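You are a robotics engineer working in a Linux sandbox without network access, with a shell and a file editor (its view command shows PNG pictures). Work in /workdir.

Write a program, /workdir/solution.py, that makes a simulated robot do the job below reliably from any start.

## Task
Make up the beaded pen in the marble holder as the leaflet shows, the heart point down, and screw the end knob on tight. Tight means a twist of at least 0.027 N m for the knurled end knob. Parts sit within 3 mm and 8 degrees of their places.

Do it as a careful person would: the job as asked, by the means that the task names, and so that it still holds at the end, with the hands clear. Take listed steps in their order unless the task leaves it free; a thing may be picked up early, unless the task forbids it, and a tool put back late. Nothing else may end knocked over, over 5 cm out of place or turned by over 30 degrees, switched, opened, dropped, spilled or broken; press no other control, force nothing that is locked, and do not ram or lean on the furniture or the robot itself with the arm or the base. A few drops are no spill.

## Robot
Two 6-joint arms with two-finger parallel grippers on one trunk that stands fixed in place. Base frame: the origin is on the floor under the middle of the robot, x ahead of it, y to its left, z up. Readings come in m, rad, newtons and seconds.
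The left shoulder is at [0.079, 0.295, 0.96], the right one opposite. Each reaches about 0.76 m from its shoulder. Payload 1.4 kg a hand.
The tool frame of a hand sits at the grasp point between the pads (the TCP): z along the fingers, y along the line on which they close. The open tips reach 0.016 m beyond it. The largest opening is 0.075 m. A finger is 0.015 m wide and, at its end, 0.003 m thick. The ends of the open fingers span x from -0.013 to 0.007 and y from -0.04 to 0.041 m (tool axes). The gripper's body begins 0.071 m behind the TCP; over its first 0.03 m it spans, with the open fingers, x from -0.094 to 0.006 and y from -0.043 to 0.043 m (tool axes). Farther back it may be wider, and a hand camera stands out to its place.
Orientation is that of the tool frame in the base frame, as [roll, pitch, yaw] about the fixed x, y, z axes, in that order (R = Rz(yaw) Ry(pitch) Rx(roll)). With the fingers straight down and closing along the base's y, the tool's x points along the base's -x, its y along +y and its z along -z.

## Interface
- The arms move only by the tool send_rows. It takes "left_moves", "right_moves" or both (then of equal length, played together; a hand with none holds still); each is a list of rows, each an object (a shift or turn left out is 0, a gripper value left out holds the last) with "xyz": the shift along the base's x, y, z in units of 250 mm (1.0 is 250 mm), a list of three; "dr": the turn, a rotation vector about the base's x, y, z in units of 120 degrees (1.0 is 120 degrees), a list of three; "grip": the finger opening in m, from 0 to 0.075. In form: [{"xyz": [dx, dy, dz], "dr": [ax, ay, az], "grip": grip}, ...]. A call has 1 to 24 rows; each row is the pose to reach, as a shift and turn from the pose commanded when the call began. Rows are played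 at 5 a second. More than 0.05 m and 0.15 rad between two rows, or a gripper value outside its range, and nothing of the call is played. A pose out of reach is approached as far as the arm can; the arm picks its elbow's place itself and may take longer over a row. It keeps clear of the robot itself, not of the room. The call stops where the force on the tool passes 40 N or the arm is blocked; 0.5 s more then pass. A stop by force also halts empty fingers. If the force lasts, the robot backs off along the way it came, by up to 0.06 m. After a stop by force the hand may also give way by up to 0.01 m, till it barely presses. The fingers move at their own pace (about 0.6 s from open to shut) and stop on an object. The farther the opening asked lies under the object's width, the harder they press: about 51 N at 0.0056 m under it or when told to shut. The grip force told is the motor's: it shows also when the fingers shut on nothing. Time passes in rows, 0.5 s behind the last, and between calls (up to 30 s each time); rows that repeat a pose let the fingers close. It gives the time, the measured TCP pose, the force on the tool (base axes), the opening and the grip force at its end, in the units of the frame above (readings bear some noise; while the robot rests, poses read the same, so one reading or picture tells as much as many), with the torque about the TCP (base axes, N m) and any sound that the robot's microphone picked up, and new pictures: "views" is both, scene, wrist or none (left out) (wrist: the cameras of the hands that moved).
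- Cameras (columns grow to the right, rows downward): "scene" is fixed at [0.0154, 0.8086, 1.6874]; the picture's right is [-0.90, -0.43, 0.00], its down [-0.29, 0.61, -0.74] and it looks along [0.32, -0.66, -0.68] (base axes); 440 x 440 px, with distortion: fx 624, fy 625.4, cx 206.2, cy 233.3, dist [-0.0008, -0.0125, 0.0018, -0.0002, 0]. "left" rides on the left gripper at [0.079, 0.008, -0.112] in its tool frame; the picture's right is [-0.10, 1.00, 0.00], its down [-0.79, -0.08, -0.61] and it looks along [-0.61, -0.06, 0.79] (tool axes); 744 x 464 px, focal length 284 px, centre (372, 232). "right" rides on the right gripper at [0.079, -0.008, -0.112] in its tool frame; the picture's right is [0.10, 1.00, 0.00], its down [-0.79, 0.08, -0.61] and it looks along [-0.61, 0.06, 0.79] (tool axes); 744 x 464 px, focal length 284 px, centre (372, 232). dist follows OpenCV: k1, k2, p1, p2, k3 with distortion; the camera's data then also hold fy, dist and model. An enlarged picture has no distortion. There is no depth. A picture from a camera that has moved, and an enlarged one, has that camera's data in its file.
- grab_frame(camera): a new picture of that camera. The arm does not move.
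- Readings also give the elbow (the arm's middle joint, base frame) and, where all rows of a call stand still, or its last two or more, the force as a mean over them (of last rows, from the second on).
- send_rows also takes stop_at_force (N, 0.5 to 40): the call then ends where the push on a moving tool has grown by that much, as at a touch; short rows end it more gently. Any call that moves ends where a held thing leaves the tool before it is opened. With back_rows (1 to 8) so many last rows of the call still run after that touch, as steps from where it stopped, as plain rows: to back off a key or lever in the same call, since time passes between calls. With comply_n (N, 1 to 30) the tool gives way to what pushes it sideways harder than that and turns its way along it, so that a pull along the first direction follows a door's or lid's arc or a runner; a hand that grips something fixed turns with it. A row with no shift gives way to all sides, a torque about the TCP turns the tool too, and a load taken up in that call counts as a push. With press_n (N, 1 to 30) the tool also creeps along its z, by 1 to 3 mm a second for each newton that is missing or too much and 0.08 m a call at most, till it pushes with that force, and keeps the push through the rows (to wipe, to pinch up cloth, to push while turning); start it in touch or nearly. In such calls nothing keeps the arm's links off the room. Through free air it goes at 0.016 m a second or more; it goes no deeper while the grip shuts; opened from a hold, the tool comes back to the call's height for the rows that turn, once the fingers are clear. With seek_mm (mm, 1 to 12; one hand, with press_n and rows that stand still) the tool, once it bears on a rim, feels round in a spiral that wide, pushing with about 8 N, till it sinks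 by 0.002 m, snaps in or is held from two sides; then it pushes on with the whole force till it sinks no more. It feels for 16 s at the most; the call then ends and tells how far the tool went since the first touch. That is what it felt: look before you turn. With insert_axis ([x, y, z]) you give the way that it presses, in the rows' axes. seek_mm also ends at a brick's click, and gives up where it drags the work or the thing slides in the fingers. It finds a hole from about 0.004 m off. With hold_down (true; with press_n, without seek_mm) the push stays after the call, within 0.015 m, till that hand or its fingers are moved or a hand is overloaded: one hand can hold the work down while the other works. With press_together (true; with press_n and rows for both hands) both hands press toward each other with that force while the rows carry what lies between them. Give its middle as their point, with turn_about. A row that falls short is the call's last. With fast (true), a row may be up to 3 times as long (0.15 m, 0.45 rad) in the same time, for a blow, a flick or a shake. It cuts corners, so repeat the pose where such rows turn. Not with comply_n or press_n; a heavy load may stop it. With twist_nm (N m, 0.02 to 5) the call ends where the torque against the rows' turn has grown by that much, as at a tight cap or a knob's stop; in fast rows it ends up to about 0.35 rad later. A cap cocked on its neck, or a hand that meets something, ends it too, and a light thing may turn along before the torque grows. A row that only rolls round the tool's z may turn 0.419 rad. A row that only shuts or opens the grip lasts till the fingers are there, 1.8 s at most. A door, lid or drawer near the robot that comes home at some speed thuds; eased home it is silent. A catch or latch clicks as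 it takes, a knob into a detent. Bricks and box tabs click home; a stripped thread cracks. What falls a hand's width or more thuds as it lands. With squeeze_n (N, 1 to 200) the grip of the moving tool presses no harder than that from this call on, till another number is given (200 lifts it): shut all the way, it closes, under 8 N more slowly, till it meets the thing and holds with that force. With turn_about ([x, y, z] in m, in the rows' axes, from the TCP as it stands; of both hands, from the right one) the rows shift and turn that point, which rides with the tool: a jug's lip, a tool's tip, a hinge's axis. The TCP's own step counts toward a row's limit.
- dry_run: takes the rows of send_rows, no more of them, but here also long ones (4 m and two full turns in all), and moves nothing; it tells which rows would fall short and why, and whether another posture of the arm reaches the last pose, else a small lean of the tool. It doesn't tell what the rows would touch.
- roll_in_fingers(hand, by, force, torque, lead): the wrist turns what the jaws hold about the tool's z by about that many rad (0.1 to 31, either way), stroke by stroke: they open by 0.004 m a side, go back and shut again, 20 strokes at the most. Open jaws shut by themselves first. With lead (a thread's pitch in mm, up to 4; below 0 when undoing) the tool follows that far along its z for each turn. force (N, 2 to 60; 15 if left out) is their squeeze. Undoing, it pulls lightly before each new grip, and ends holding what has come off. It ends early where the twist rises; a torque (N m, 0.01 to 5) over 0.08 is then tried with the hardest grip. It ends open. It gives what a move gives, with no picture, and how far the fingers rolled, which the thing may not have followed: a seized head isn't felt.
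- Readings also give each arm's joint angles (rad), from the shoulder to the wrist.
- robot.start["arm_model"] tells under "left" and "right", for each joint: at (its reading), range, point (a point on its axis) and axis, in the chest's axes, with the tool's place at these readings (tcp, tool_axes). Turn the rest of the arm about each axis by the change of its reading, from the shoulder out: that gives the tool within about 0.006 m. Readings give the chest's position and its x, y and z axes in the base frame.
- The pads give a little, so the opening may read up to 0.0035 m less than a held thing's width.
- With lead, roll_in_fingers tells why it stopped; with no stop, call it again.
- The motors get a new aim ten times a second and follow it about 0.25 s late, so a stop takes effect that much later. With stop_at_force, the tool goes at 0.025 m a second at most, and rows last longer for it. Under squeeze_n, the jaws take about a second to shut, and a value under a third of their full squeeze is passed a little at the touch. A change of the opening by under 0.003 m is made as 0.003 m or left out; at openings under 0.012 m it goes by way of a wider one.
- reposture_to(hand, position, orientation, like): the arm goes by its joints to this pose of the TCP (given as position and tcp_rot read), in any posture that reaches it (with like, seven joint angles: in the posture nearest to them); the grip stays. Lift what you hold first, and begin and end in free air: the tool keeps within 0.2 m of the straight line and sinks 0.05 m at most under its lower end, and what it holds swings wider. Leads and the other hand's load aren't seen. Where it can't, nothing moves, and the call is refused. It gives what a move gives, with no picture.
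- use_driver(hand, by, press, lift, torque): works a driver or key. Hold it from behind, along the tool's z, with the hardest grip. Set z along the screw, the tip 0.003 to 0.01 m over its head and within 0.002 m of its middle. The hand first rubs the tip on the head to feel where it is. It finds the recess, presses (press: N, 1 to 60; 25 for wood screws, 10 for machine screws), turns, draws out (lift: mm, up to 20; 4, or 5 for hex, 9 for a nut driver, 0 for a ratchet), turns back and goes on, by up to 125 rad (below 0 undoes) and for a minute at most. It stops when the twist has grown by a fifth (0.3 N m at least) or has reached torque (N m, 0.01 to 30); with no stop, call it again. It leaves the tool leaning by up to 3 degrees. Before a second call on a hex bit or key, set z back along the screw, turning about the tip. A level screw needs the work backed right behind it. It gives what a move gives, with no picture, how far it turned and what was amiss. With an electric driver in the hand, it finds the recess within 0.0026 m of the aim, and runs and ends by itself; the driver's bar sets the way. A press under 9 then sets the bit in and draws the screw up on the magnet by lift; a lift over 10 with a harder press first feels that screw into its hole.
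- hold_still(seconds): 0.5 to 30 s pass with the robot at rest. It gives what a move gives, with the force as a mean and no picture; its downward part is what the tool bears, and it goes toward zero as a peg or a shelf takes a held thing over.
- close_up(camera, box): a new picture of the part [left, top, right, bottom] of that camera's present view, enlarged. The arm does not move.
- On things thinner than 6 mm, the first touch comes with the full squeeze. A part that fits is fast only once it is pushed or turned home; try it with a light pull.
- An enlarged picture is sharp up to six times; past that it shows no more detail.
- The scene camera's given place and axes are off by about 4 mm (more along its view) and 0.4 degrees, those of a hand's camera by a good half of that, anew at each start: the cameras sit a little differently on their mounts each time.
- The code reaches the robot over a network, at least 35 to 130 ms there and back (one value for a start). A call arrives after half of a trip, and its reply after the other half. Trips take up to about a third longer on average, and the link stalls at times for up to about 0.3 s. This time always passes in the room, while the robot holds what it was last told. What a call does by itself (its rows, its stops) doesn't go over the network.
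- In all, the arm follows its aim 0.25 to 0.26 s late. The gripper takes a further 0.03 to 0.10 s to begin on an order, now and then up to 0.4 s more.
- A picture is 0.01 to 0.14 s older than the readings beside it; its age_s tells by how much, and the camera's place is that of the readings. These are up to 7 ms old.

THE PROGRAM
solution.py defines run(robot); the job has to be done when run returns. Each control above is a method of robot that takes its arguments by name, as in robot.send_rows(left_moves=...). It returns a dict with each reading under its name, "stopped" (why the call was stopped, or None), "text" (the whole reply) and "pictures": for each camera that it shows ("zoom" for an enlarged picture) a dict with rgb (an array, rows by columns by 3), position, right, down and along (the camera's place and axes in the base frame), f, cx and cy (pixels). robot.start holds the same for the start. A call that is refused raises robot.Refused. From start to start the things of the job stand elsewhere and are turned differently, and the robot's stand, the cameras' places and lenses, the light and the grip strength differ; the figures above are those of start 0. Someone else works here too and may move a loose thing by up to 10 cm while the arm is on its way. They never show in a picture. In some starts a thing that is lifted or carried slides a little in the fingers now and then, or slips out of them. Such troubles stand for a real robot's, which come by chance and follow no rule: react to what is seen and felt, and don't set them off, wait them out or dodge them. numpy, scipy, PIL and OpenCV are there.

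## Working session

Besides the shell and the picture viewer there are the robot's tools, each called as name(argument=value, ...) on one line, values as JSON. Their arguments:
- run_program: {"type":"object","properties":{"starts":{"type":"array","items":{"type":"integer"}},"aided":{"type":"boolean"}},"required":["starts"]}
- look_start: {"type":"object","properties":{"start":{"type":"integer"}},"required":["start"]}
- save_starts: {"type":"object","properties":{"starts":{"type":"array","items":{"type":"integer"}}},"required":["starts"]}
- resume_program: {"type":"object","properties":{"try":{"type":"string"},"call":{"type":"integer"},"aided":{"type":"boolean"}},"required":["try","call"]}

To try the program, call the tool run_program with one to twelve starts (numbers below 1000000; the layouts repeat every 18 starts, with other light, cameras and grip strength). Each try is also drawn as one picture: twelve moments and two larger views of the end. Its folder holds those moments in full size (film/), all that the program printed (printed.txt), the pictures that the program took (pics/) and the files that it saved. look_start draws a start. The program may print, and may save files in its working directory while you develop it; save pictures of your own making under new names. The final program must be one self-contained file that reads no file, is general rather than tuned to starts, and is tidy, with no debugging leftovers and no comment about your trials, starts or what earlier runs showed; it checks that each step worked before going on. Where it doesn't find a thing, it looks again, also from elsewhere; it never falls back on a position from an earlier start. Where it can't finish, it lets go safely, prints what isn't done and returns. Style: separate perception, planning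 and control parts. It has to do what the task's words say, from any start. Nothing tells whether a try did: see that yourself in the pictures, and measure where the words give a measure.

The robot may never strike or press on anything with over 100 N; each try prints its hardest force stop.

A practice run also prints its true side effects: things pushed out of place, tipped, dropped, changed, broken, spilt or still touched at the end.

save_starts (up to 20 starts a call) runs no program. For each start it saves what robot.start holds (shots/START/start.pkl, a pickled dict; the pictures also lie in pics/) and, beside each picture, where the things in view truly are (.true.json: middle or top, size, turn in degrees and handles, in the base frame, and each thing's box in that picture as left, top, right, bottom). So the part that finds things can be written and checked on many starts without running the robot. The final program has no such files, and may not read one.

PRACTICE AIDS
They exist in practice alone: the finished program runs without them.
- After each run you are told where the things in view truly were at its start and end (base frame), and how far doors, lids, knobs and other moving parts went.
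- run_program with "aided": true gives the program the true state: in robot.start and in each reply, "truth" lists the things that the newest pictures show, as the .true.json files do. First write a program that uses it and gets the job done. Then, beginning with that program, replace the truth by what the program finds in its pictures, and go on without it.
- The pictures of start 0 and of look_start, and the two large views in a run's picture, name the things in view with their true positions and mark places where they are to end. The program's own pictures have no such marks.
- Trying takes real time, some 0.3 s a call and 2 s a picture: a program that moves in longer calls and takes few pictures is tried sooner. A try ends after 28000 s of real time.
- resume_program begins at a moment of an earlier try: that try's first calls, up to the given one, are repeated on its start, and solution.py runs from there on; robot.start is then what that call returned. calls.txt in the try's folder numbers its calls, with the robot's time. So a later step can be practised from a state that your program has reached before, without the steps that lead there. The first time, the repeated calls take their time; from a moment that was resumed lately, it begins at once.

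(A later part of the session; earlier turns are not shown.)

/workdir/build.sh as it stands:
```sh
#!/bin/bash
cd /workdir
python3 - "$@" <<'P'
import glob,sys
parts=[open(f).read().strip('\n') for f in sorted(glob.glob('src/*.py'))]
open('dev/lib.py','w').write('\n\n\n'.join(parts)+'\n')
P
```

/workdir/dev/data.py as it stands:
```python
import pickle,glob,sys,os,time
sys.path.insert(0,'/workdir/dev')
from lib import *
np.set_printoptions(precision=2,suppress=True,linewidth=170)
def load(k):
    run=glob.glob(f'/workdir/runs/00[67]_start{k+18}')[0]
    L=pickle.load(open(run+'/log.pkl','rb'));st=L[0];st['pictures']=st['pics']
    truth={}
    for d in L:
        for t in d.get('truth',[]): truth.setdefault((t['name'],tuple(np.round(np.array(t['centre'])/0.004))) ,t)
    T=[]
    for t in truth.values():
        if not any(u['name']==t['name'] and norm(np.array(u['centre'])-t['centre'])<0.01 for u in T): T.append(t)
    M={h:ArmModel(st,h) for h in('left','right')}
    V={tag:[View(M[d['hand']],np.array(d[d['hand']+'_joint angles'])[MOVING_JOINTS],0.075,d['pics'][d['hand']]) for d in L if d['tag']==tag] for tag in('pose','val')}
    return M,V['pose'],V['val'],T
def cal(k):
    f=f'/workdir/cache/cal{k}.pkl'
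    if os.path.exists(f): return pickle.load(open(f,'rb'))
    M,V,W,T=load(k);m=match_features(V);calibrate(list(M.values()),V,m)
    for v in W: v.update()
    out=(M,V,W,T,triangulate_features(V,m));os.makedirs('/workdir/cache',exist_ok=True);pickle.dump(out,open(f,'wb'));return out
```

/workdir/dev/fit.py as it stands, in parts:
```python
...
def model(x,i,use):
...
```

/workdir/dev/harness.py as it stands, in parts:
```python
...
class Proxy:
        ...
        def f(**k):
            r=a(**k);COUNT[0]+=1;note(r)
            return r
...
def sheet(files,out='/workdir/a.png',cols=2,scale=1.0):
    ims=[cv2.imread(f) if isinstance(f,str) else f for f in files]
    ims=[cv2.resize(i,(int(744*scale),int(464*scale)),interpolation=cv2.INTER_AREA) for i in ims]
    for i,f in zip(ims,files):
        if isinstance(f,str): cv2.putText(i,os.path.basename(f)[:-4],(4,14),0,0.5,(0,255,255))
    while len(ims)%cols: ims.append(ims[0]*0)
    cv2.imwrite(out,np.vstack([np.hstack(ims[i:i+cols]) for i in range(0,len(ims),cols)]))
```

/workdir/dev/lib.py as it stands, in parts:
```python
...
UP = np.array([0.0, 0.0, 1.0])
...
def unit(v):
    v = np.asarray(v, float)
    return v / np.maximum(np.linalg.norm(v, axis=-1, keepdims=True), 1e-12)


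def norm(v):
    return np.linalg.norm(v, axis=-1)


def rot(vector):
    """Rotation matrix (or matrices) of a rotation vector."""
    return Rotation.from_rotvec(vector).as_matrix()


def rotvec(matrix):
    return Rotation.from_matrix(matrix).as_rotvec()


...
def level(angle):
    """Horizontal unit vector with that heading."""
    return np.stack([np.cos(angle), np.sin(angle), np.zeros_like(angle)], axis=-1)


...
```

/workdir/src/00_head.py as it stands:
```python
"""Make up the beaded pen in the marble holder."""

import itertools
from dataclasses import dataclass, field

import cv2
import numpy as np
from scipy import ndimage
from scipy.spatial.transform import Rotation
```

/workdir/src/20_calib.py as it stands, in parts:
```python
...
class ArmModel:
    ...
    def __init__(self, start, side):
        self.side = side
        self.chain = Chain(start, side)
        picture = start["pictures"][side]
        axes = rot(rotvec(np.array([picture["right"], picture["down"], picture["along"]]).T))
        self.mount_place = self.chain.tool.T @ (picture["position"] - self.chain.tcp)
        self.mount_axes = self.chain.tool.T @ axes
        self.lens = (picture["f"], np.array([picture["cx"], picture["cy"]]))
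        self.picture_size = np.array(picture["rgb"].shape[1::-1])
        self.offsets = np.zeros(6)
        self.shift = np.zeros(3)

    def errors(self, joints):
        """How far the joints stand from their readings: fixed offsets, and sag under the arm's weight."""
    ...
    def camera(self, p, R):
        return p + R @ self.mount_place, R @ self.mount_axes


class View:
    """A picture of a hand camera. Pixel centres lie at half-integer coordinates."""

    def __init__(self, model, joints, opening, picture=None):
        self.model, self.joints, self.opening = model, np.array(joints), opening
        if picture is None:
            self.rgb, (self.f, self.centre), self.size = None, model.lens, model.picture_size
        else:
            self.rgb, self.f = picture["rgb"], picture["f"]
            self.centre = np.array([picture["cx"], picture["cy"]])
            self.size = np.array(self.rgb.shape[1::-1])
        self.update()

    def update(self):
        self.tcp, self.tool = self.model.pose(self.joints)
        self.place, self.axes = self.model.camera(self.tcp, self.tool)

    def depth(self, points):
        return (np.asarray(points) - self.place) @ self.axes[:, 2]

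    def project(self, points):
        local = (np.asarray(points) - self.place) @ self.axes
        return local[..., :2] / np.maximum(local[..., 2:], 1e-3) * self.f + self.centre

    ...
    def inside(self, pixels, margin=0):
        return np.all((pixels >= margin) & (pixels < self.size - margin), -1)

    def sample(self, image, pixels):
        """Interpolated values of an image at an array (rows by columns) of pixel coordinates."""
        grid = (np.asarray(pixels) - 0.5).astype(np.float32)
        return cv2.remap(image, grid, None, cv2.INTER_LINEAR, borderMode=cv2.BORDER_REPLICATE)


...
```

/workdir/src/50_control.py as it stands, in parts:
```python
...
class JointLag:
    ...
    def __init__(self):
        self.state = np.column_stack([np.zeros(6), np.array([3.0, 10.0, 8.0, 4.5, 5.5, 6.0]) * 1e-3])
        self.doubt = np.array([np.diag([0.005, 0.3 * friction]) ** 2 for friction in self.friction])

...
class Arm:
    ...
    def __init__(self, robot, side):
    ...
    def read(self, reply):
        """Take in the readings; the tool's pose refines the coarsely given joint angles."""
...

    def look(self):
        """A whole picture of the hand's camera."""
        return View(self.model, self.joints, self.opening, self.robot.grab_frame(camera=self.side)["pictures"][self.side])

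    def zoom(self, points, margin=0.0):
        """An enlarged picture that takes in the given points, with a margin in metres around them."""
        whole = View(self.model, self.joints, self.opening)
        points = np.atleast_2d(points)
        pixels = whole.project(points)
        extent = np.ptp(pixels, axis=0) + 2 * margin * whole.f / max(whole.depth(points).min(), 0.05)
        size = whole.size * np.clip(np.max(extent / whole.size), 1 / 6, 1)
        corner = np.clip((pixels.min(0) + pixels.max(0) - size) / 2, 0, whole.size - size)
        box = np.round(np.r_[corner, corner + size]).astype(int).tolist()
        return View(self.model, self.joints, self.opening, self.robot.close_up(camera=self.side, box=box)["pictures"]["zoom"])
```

View /workdir/a.png

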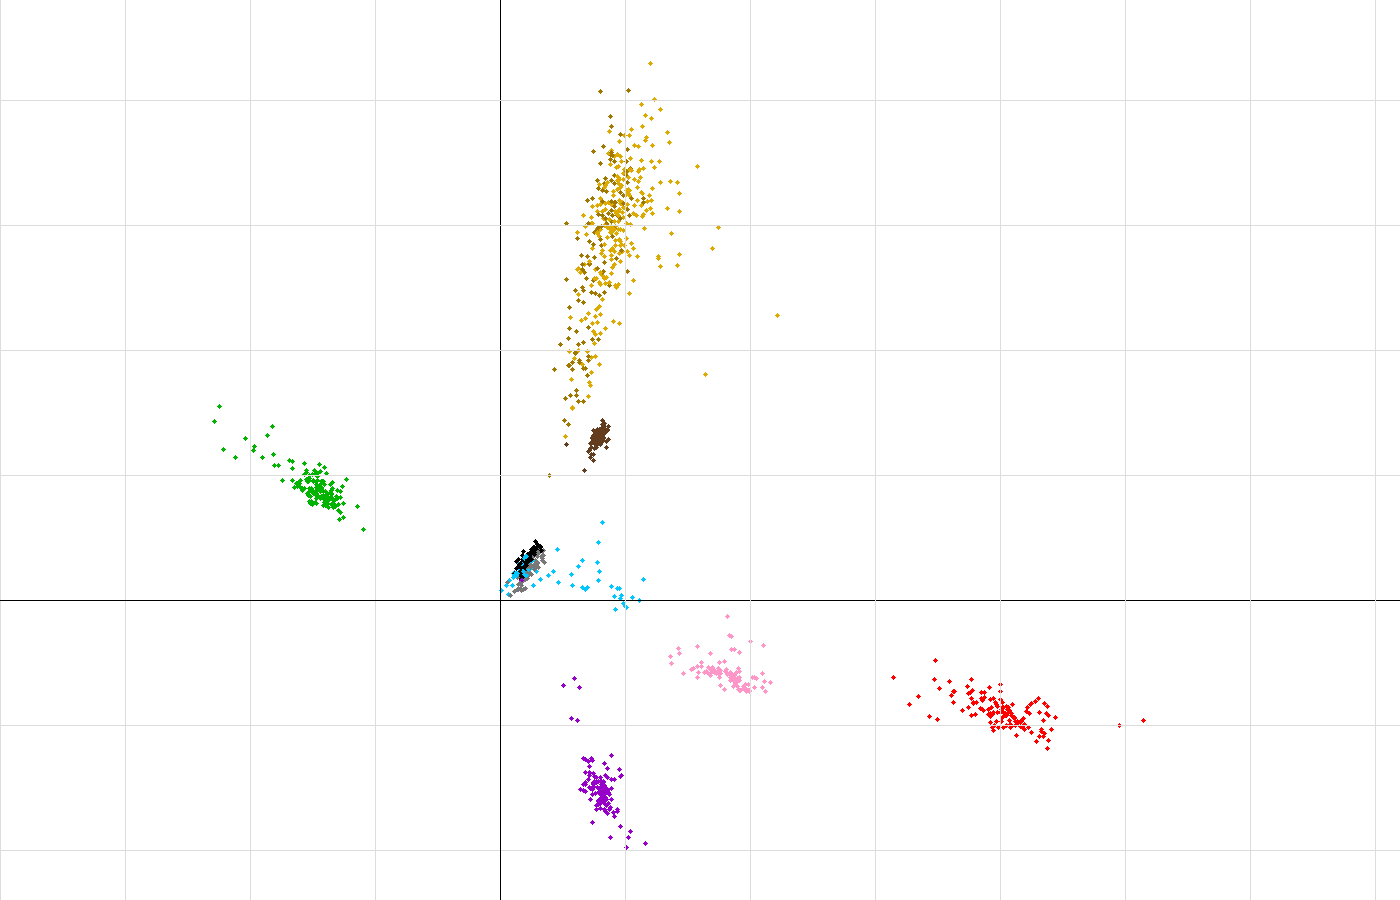

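```bash
cd /workdir; cat > src/15_shapes.py <<'E'
# =============================================================================
# The parts and the hand
# =============================================================================


def turned_solid(profile, sides=48):
    """Points on a solid of revolution about z, from (radius, z) pairs in mm."""
    ring = level(np.arange(sides) * 2 * np.pi / sides)
    return np.vstack([radius * ring + z * UP for radius, z in profile]) / 1000


def dome(radius, base, rise, angles):
    return [(radius * np.cos(a), base + rise * np.sin(a)) for a in np.radians(angles)]


def heart_lobe(sign):
    """One convex half of the heart, whose faces look along y."""
    rim = np.array([(0, -10), (4.5, -10), (9.3, -5.0), (12.3, -0.5), (13, 3.5), (12.3, 6.8), (9.8, 9.3),
                    (6.3, 10), (2.8, 8.9), (0, 6.3)])
    face = rim + (rim[:, :1] > 0) * unit((5, 1) - rim) * 1.0
    return np.array([(sign * x, side * y, z) for outline, y in ((rim, 4.3), (face, 5.5))
                     for x, z in outline for side in (1, -1)]) / 1000


@dataclass(frozen=True, eq=False)
class Kind:
    """A sort of part. Its frame has z along the bore, pointing up in the finished pen."""

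    name: str
    pieces: tuple           # convex pieces of its outline, as (colour, points)
    height: float
    width: float            # between the pads
    squeeze: float          # N
    grip_height: float = 0.0
    reversible: bool = False

    @property
    def colour(self):
        return self.pieces[0][0]

    @property
    def points(self):
        return np.vstack([points for _, points in self.pieces])


BALL = turned_solid(dome(8, 0, 8, np.linspace(-61, 61, 15)))
PURPLE = Kind("purple bead", (("purple", BALL),), 0.014, 0.016, 3, reversible=True)
GREEN = Kind("green bead", (("green", BALL),), 0.014, 0.016, 3, reversible=True)
SPACER = Kind("gold spacer", (("gold", turned_solid([(3.3, -4), (6.85, -2.3), (6.85, 2.3), (3.3, 4)])),),
              0.008, 0.014, 8, reversible=True)
HEART = Kind("heart bead", (("red", heart_lobe(1)), ("red", heart_lobe(-1))), 0.020, 0.011, 4)
KNOB = Kind("end knob", (("gold", turned_solid([(6.3, -8), (6.9, -7.4)] + dome(6.9, 1.5, 6.5, range(0, 90, 11)))),),
            0.016, 0.014, 8, grip_height=-0.003)
BARREL = Kind("pen barrel", (("pink", turned_solid([(4.6, -64), (5.77, -62), (5.77, 6)], 6)[:, [1, 0, 2]]),
                             ("gold", turned_solid([(0.6, -79), (4.0, -64)], 24)),
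                             ("gold", turned_solid([(5.5, 6), (5.5, 10)], 24)),
                             ("gold", turned_solid([(1.3, 10), (1.3, 78.4), (0.7, 79)], 16))),
              0.158, 0.0115, 25, grip_height=-0.025)
BEADS = (PURPLE, SPACER, HEART, SPACER, GREEN)      # from the collar up, as the leaflet shows them

COLLAR_TOP, ROD_TOP = 0.010, 0.079                  # in the barrel's frame
HOLDER_RADIUS, HOLDER_HEIGHT, SOCKET_DEPTH = 0.040, 0.044, 0.036


def hand_pieces(opening):
    """The fingers and the body of a hand, as convex point sets in its tool frame."""
    def slab(stations):
        return np.array([(x, y, z) for z, back, front, inner, outer in stations
                         for x in (back, front) for y in (inner, outer)]) / 1000

    tip, knee = (17, -5, 7, 0, 3), (-3, -23, 7, 0, 7)
    neck, heel = (-33, -50, 7, 0, 22), [(-50, -94, 7, 0, 28), (-62, -94, 7, 0, 28)]
    finger = [slab([tip, knee]), slab([knee, neck]), slab([neck] + heel)]
    fingers = [(piece + [0, opening / 2, 0]) * [1, side, 1] for side in (1, -1) for piece in finger]
    rail = slab([(-60, -94, 7, -46, 46), (-88, -94, 7, -46, 46)])
    motor = turned_solid([(31, -88), (31, -200)], 8) + [-0.044, 0, 0]
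    return fingers + [rail, motor]
E
cat > src/30_fit.py <<'E'
# =============================================================================
# Perception: fitting a part's outline
# =============================================================================

CHROMAS = {"purple": (0.20, -0.38), "green": (-0.36, 0.22), "red": (1.0, -0.22), "pink": (0.45, -0.15)}


def chroma(rgb):
    """Log ratios red to green and green to blue, which shading leaves alone."""
    logs = np.log(np.asarray(rgb, np.float32) + 10)
    return logs[..., :2] - logs[..., 1:]


def likeness(view, colour):
    """For each pixel, from 0 to 1, how much it has the colour."""
    if colour not in view.cache:
        warm, yellow = np.moveaxis(chroma(view.rgb) - view.model.white, -1, 0)
        if colour == "gold":
            value = (yellow - 0.33 - 1.5 * np.maximum(np.abs(warm - 0.22) - 0.15, 0)) / 0.35
        else:
            x, y = np.array(CHROMAS[colour]) / np.sum(np.square(CHROMAS[colour]))
            along, across = x * warm + y * yellow, np.abs(x * yellow - y * warm)
            value = (along - 1.2 * np.maximum(across - 0.15, 0) - 0.2) / 0.5
            if colour == "pink":
                value = np.minimum(value, (2.0 - along) / 0.4)
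        view.cache[colour] = np.clip(value, 0, 1).astype(np.float32)
    return view.cache[colour]


def hidden(view, points, solids):
    """Whether one of the convex solids, given by their face planes, lies between the camera and each point."""
    covered = np.zeros(len(points), bool)
    for planes in solids:
        start = planes[:, :3] @ view.place + planes[:, 3]
        rate = (points - view.place) @ planes[:, :3].T
        crossing = -start / np.where(np.abs(rate) < 1e-9, 1e-9, rate)
        enters = np.where(rate < 0, crossing, 0).max(1)
        leaves = np.where(rate >= 0, crossing, 1).min(1)
        covered |= np.maximum(enters, 0) < np.minimum(leaves, 1)
    return covered


def hand_solids(view):
    """Face planes of the hands as they stood when the picture was taken, a little enlarged."""
    if "hands" not in view.cache:
        view.cache["hands"] = [ConvexHull(p + piece @ R.T).equations - [0, 0, 0, margin]
                               for (p, R, opening), margin in zip(view.hands, (0.0007, 0.0015))
                               for piece in hand_pieces(opening)]
    return view.cache["hands"]


def outline(view, pieces, p, R):
    """Samples along the visible outline of each piece: colour, points, pixels and outward normals."""
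    placed = [p + points @ R.T for _, points in pieces]
    rims = []
    for points in placed:
        pixels = view.project(points)
        order = cv2.convexHull(pixels.astype(np.float32), returnPoints=False).ravel()
        sides = np.roll(pixels[order], -1, 0) - pixels[order]
        rims.append((points[order], pixels[order], sides, unit(sides[:, ::-1] * [1, -1])))
    samples = []
    for k, ((colour, _), (corners, pixels, sides, normals)) in enumerate(zip(pieces, rims)):
        ends = np.r_[0, np.cumsum(norm(sides))]
        count = int(np.clip(ends[-1] / 4, 24, 500))
        at = (np.arange(count) + 0.5) / count * ends[-1]
        side = np.clip(np.searchsorted(ends, at) - 1, 0, len(sides) - 1)
        share = ((at - ends[side]) / np.maximum(np.diff(ends)[side], 1e-9))[:, None]
        points = corners[side] + share * (np.roll(corners, -1, 0) - corners)[side]
        seen = view.project(points)
        keep = view.inside(seen, 3) & (view.depth(points) > 0.03)
        for other, (_, other_pixels, _, other_normals) in enumerate(rims):
            if other != k:
                keep &= (seen @ other_normals.T - np.sum(other_pixels * other_normals, 1)).max(1) > 1.0
        keep[keep] = ~hidden(view, points[keep], hand_solids(view))
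        if keep.any():
            samples.append((colour, points[keep], seen[keep], normals[side][keep]))
    return samples


def find_steps(view, image, pixels, normals, reach, window):
    """Along each normal: how far off the image falls most clearly, and by how much. Lengths are in pixels."""
    step = max(0.5, min(reach, window) / 6)
    half, span = int(np.ceil(reach / step)), max(2, int(round(window / step)))
    offsets = (np.arange(-half - span, half + span) + 0.5) * step
    values = view.sample(image, pixels[:, None] + offsets[:, None] * normals[:, None])
    sums = np.hstack([np.zeros((len(values), 1)), np.cumsum(values, 1)])
    falls = (2 * sums[:, span:-span] - sums[:, :-2 * span] - sums[:, 2 * span:]) / span
    places = np.arange(-half, half + 1) * step
    best = np.clip(np.argmax(falls * (1 - 0.4 * (places / places[-1]) ** 2), 1), 1, 2 * half - 1)
    before, peak, after = (falls[np.arange(len(falls)), best + k] for k in (-1, 0, 1))
    between = np.clip(0.5 * (after - before) / np.maximum(2 * peak - before - after, 1e-3), -1, 1)
    return places[best] + between * step, peak


@dataclass
class Fit:
    p: np.ndarray
    R: np.ndarray
    support: float          # share of the visible outline that the pictures bear out
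    supports: list          # the same for each picture
    shifts: np.ndarray      # pixels by which each picture is found to be displaced
    doubt: np.ndarray       # covariance of shift and turn


def spread_about(axes, shift, turn):
    """Information matrix of a pose that is known to these shifts and turns along the given axes."""
    weights = [axes @ np.diag(np.broadcast_to(spread, 3) ** -2.0) @ axes.T for spread in (shift, turn)]
    return np.block([[weights[0], np.zeros((3, 3))], [np.zeros((3, 3)), weights[1]]])


def fit_outline(pieces, views, p, R, prior, reach=0.006, slack=0.001):
    """Move a guessed pose till the part's outline lies on its colour edges in all the pictures.

    prior is the guess's information matrix; each picture may be displaced by about slack.
    """
    guess_p, guess_R = p, R
    scales = np.array([view.f / max(view.depth(p), 0.05) for view in views])
    shifts = np.zeros((len(views), 2))
    stiffness = np.repeat(np.broadcast_to(slack, len(views)) * scales, 2) ** -2.0
    for search in np.r_[reach, reach, np.geomspace(reach, 0.0008, 6), 0.0008]:
        normal = np.diag(np.r_[np.zeros(6), stiffness])
        normal[:6, :6] = prior
        pull = -normal @ np.r_[p - guess_p, rotvec(R @ guess_R.T), shifts.ravel()]
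        agreeing, seen = np.zeros(len(views)), np.zeros(len(views))
        for k, (view, scale) in enumerate(zip(views, scales)):
            for colour, points, pixels, normals in outline(view, pieces, p, R):
                misses, falls = find_steps(view, likeness(view, colour), pixels + shifts[k], normals,
                                           max(search * scale, 2.5), max(0.0008 * scale, 1.5))
                local = (points - view.place) @ view.axes
                along = np.column_stack([normals, -np.sum(normals * local[:, :2], 1) / local[:, 2]])
                along = along @ view.axes.T * view.f / local[:, 2:]
                slopes = np.zeros((len(points), len(pull)))
                slopes[:, :6] = np.hstack([along, np.cross(points - p, along)])
                slopes[:, 6 + 2 * k:8 + 2 * k] = normals
                tolerance = max(0.3 * search * scale, 1.0)
                weights = np.clip((falls - 0.15) / 0.4, 0, 1) / (1 + (misses / tolerance) ** 2) ** 2
                weights /= 5 * max(0.00015 * scale, 0.8) ** 2
                normal += (slopes.T * weights) @ slopes
                pull += slopes.T @ (weights * misses)
                agreeing[k] += np.sum((falls > 0.25) & (np.abs(misses) < max(0.0005 * scale, 1.3)))
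                seen[k] += len(points)
        change = np.linalg.solve(normal, pull)
        p, R, shifts = p + change[:3], rot(change[3:6]) @ R, shifts + change[6:].reshape(-1, 2)
    supports = agreeing / np.maximum(seen, 12)
    support = float(np.average(supports, weights=np.minimum(seen, 30) + 1e-6))
    return Fit(p, R, support, list(supports), shifts, np.linalg.inv(normal)[:6, :6])
E
python3 - <<'P'
s=open('src/00_head.py').read()
s=s.replace("from scipy.spatial.transform","from scipy.spatial import ConvexHull\nfrom scipy.spatial.transform")
open('src/00_head.py','w').write(s)
s=open('src/20_calib.py').read()
s=s.replace("        self.shift = np.zeros(3)\n","        self.shift = np.zeros(3)\n        self.white = np.zeros(2)        # the chroma of grey in this camera\n")
s=s.replace('''    def __init__(self, model, joints, opening, picture=None):
        self.model, self.joints, self.opening = model, np.array(joints), opening
''','''    def __init__(self, model, joints, opening, picture=None, other_hand=None):
        self.model, self.joints, self.opening, self.other_hand = model, np.array(joints), opening, other_hand
''')
s=s.replace('''        self.place, self.axes = self.model.camera(self.tcp, self.tool)
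''','''        self.place, self.axes = self.model.camera(self.tcp, self.tool)
        self.hands = [(self.tcp, self.tool, self.opening)] + ([self.other_hand] if self.other_hand else [])
        self.cache = {}
''')
open('src/20_calib.py','w').write(s)
s=open('src/50_control.py').read()
s=s.replace('''        return View(self.model, self.joints, self.opening, self.robot.grab_frame(camera=self.side)["pictures"][self.side])
''','''        return self.view(self.robot.grab_frame(camera=self.side)["pictures"][self.side])
''').replace('''        whole = View(self.model, self.joints, self.opening)
''','''        whole = self.view()
''').replace('''        return View(self.model, self.joints, self.opening, self.robot.close_up(camera=self.side, box=box)["pictures"]["zoom"])''','''        return self.view(self.robot.close_up(camera=self.side, box=box)["pictures"]["zoom"])''')
s=s.replace('''    def look(self):''','''    def view(self, picture=None):
        return View(self.model, self.joints, self.opening, picture, (*self.partner.pose, self.partner.opening))

    def look(self):''')
open('src/50_control.py','w').write(s)
P
./build.sh
cat >> dev/harness.py <<'E'
def ld(n):
    v,T=pickle.load(open(n if n.endswith('.view') else n+'.view','rb'))
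    if not hasattr(v,'other_hand'):
        v.other_hand=getattr(v,'other',None) if v.model.side=='right' else None
        v.model.white=np.array([0.02,0.04])
    v.update();return v,T
def draw(v,pieces,p,R,shift=(0,0),im=None,like=None):
    if im is None:
        im=v.rgb[...,::-1].copy() if like is None else cv2.cvtColor((likeness(v,like)*255).astype(np.uint8),cv2.COLOR_GRAY2BGR)
    for c,X,u,n in outline(v,pieces,p,R):
        for a in u+shift: cv2.circle(im,tuple(np.round((a-.5)*16).astype(int)),12,(255,255,0),-1,cv2.LINE_AA,4)
    return im
def up(im): return np.rot90(im,2).copy()
E
cat > dev/f1.py <<'E'
from harness import *
os.chdir('/workdir/runs/009_start3');off=np.array([-4,1.2,-3.7])/1000;ims=[]
for n,K,tn in(('purple',PURPLE,'purple bead'),('gold',SPACER,'gold spacer'),('heart',HEART,'heart bead'),('knurled',KNOB,'knurled end knob'),('pen',BARREL,'pen barrel')):
    V=[ld(n+str(k))[0] for k in(0,1)];T=ld(n+'0')[1];t=T[tn][0];c=np.array(t['centre'])+off
    if n=='gold': c=np.array([0.469,0.174,0.744])+off
    R=rot(np.radians(t['yaw'])*UP)
    if K is BARREL: R=R@rot([0,-np.pi/2,0])
    t0=time.time();f=fit_outline(K.pieces,V,c,R,spread_about(np.eye(3),0.01,[0.05,0.05,0.3]),slack=0.0005)
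    print(n,(f.p-c)*1000,np.degrees(rotvec(f.R@R.T)),np.round(f.supports,2).tolist(),f.shifts.ravel(),np.sqrt(np.diag(f.doubt))*1000,round(time.time()-t0,2))
    for v,s in zip(V,f.shifts):
        im=up(draw(v,K.pieces,f.p,f.R,s))
        if K is not BARREL: im=im[77:387,124:620]
        ims.append(im)
sheet(ims,cols=3,scale=0.85)
E
python3 dev/f1.py
```

```text
purple [ 2.6  2.3 -2. ] [-0.2  0.4  1.4] [1.0, 1.0] [ 1.7 -4.3 -1.   3.5] [  0.4   0.4   0.5  43.6  45.  102.2] 0.16
gold [ 0.3  1.2 -0.7] [-0.4 -2.7 -4.5] [1.0, 0.98] [-8.5 -3.3  5.8  2.9] [  0.8   0.4   0.8  21.5  19.2 127.7] 0.09
heart [ 3.2  0.7 -3. ] [-1.  -1.5  0.7] [0.94, 0.98] [ 3.3  1.7 -1.7  0. ] [ 0.4  0.4  0.4 11.3 16.5 13.2] 0.15
knurled [ 1.   2.3 -1.5] [-0.8 -0.8  6.7] [1.0, 1.0] [-5.1  8.8  3.7 -7.2] [  0.6   0.4   0.6  13.4  31.1 107.9] 0.12
pen [ 0.9  3.5 -0.3] [-0.1  0.9 -0.7] [0.85, 0.98] [-0.6  0.1  0.6  0.1] [ 0.7  0.4  0.7  3.8 24.   4.1] 0.28
```

View /workdir/a.png

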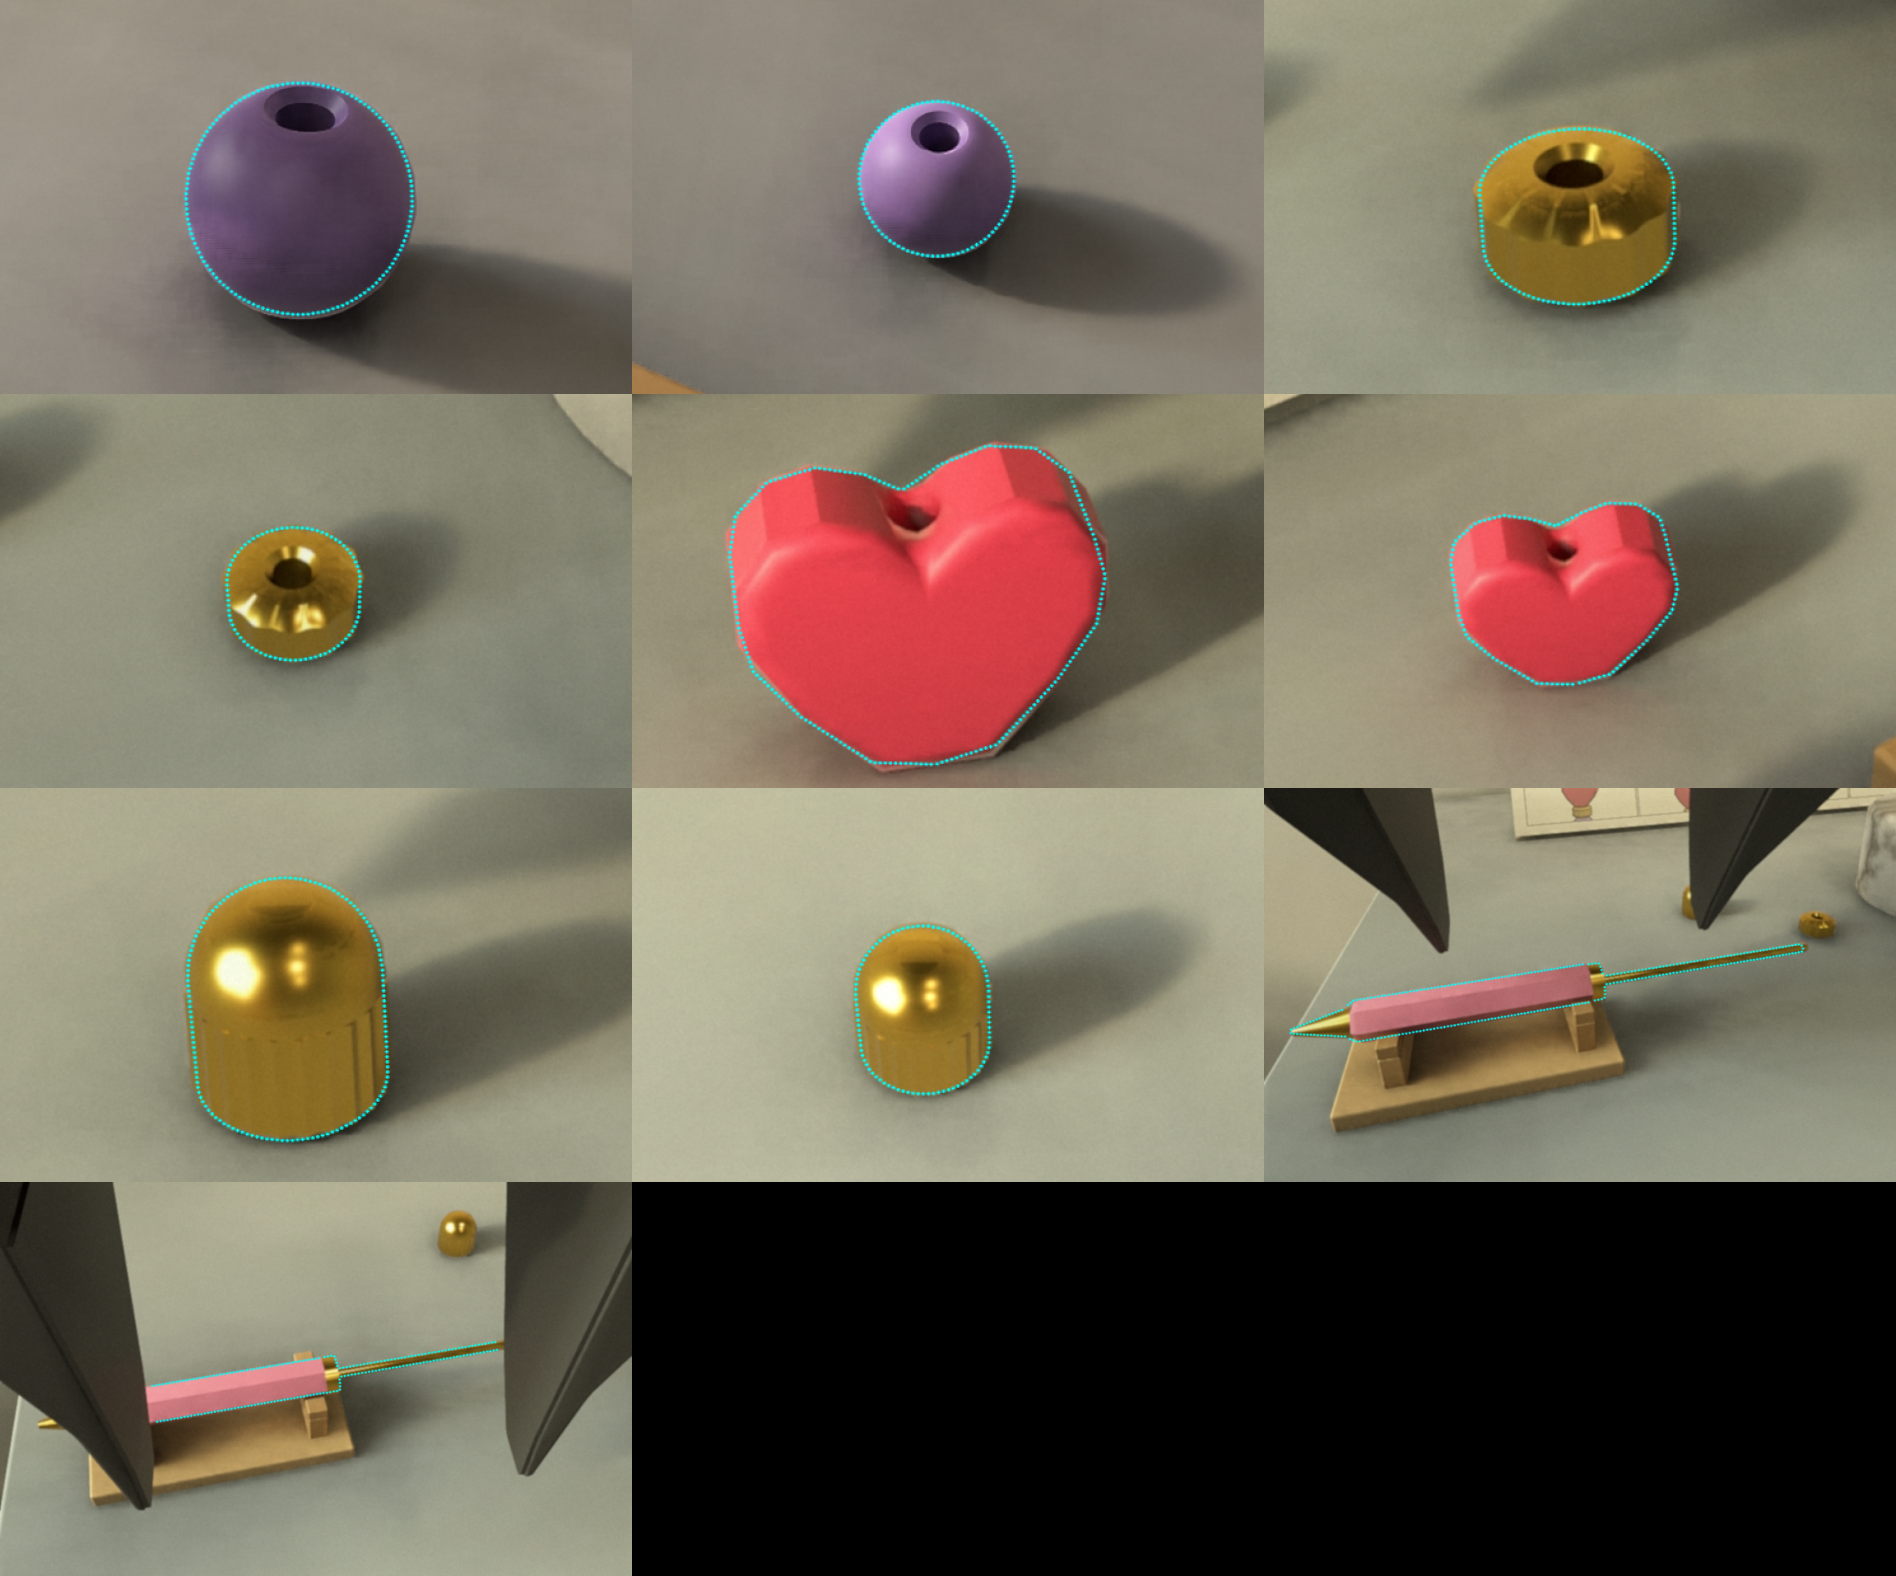

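```bash
cd /workdir
cat > dev/o1.py <<'E'
from data import *
from harness import sheet
def calv(k):
    M,V,W,T,cloud,off=cal(k)
    for m in M.values(): m.white=np.zeros(2)
    for v in V+W: v.other_hand=None;v.update()
    return M,V,W,T,cloud,off
def open_mask(v):
    m=np.ones(v.size[::-1],np.uint8)
    for piece in hand_pieces(v.opening):
        cv2.fillConvexPoly(m,cv2.convexHull(np.round(v.project(v.tcp+piece@v.tool.T)).clip(-3000,3000).astype(np.int32)),0)
    return cv2.erode(m,np.ones((9,9))).astype(np.float32)
if __name__=='__main__':
  rows=[]
  for k in map(int,sys.argv[1:]):
    M,V,W,T,cloud,off=calv(k);row=[]
    X,Y=np.meshgrid(np.arange(0.8,0.2,-0.002),np.arange(0.45,-0.45,-0.002),indexing='ij')
    for h in (0.005,0.044,0.07):
        G=np.stack([X,Y,X*0+0.74+off[2]+h],-1);S=[]
        for v in V:
            u=v.project(G);ok=v.inside(u,2)&(v.sample(open_mask(v),u)>0.9)&(v.depth(G)>0.05)
            S.append(np.where(ok[...,None],v.sample(v.rgb,u),np.nan))
        row.append(np.nan_to_num(np.nanmedian(S,0)).astype(np.uint8))
    rows.append(np.hstack(row))
  cv2.imwrite('/workdir/a.png',np.vstack(rows)[...,::-1])
E
cd dev; python3 o1.py 0 7 9 14 2>/dev/null
```

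```text
(no output)
```

View /workdir/a.png

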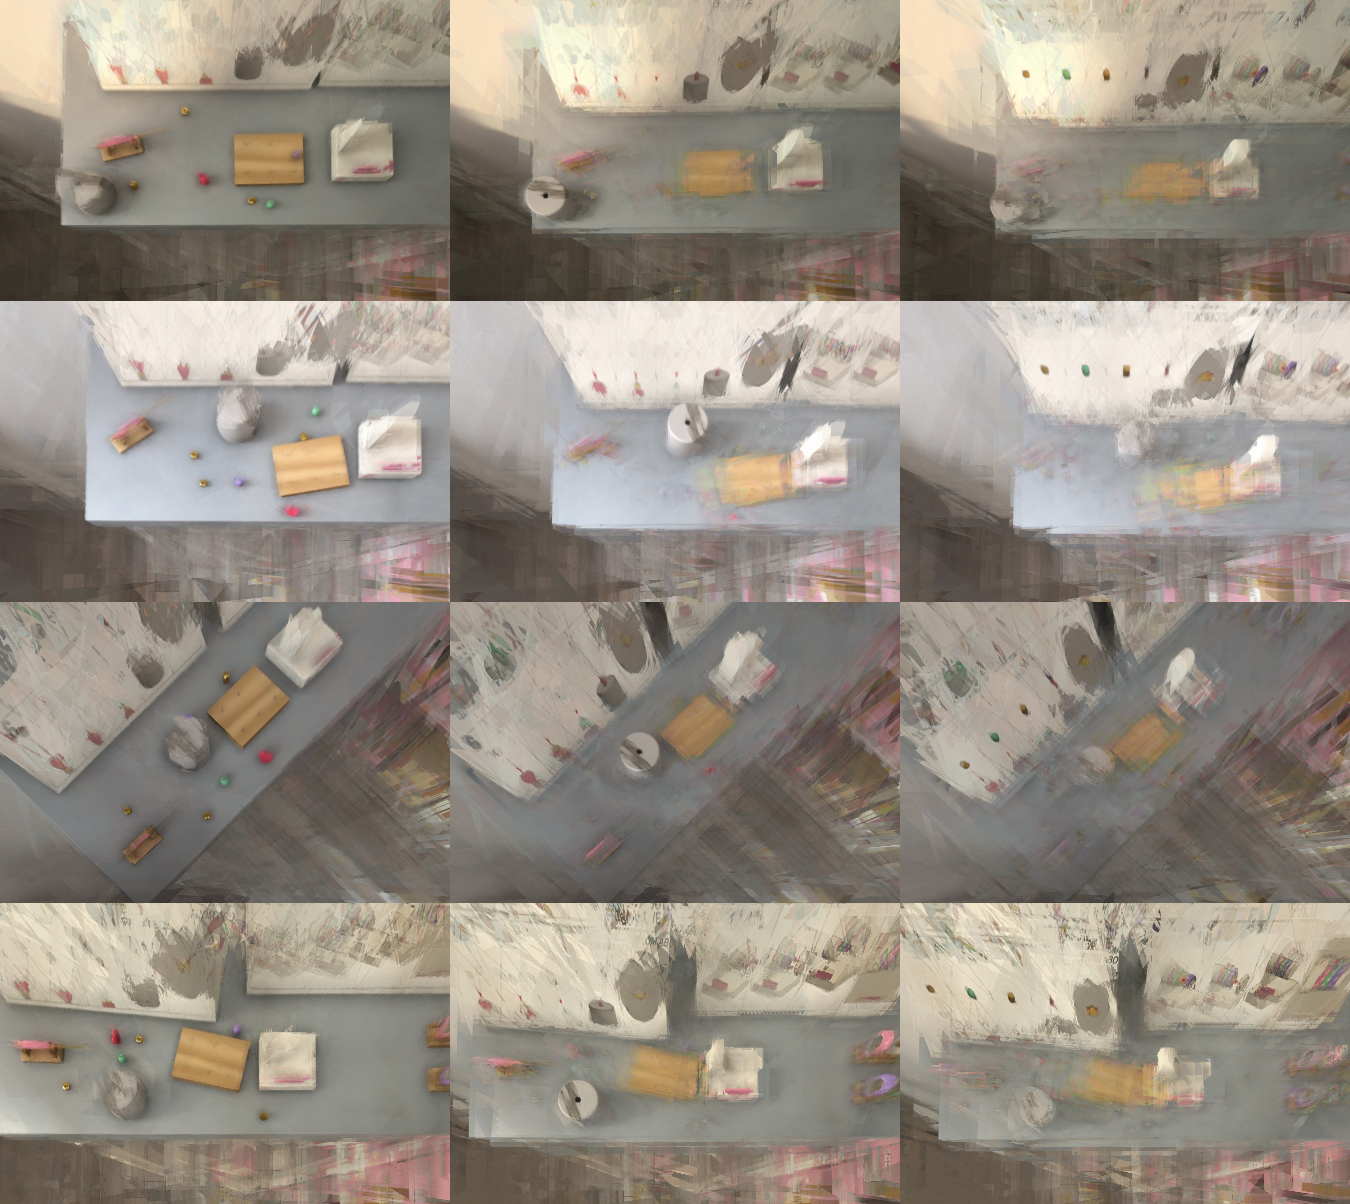

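```bash
cd /workdir/dev; cat > o2.py <<'E'
from o1 import *
tiles=[]
for k in range(18):
    M,V,W,T,cloud,off=calv(k)
    X,Y=np.meshgrid(np.arange(0.78,0.24,-0.003),np.arange(0.42,-0.42,-0.003),indexing='ij')
    G=np.stack([X,Y,X*0+0.74+off[2]+0.008],-1);S=[]
    mid=(X>0.33)&(X<0.52)&(abs(Y-0.05)<0.25)
    for v in V:
        u=v.project(G);ok=v.inside(u,2)&(v.sample(open_mask(v),u)>0.9)&(v.depth(G)>0.05)
        S.append(np.where(ok[...,None],v.sample(cv2.blur(v.rgb,(3,3)),u),np.nan))
    S=np.array(S);C=chroma(S)
    for i in(0,8): C[i:i+8]-=np.nanmedian(np.nanmedian(C[i:i+8],0)[mid],0)
    m=np.nanmedian(C,0);a=np.nan_to_num(np.nanmedian(S,0)).astype(np.uint8)
    w=np.nan_to_num(m@unit([0.05,0.08]))
    tiles.append(np.hstack([a,cv2.applyColorMap(np.clip(w/0.2*200+55,0,255).astype(np.uint8),cv2.COLORMAP_TURBO)[...,::-1]]))
cv2.imwrite('/workdir/a.png',np.vstack([np.hstack(tiles[i:i+3]) for i in range(0,18,3)])[...,::-1])
E
python3 o2.py 2>/dev/null
```

```text
(no output)
```

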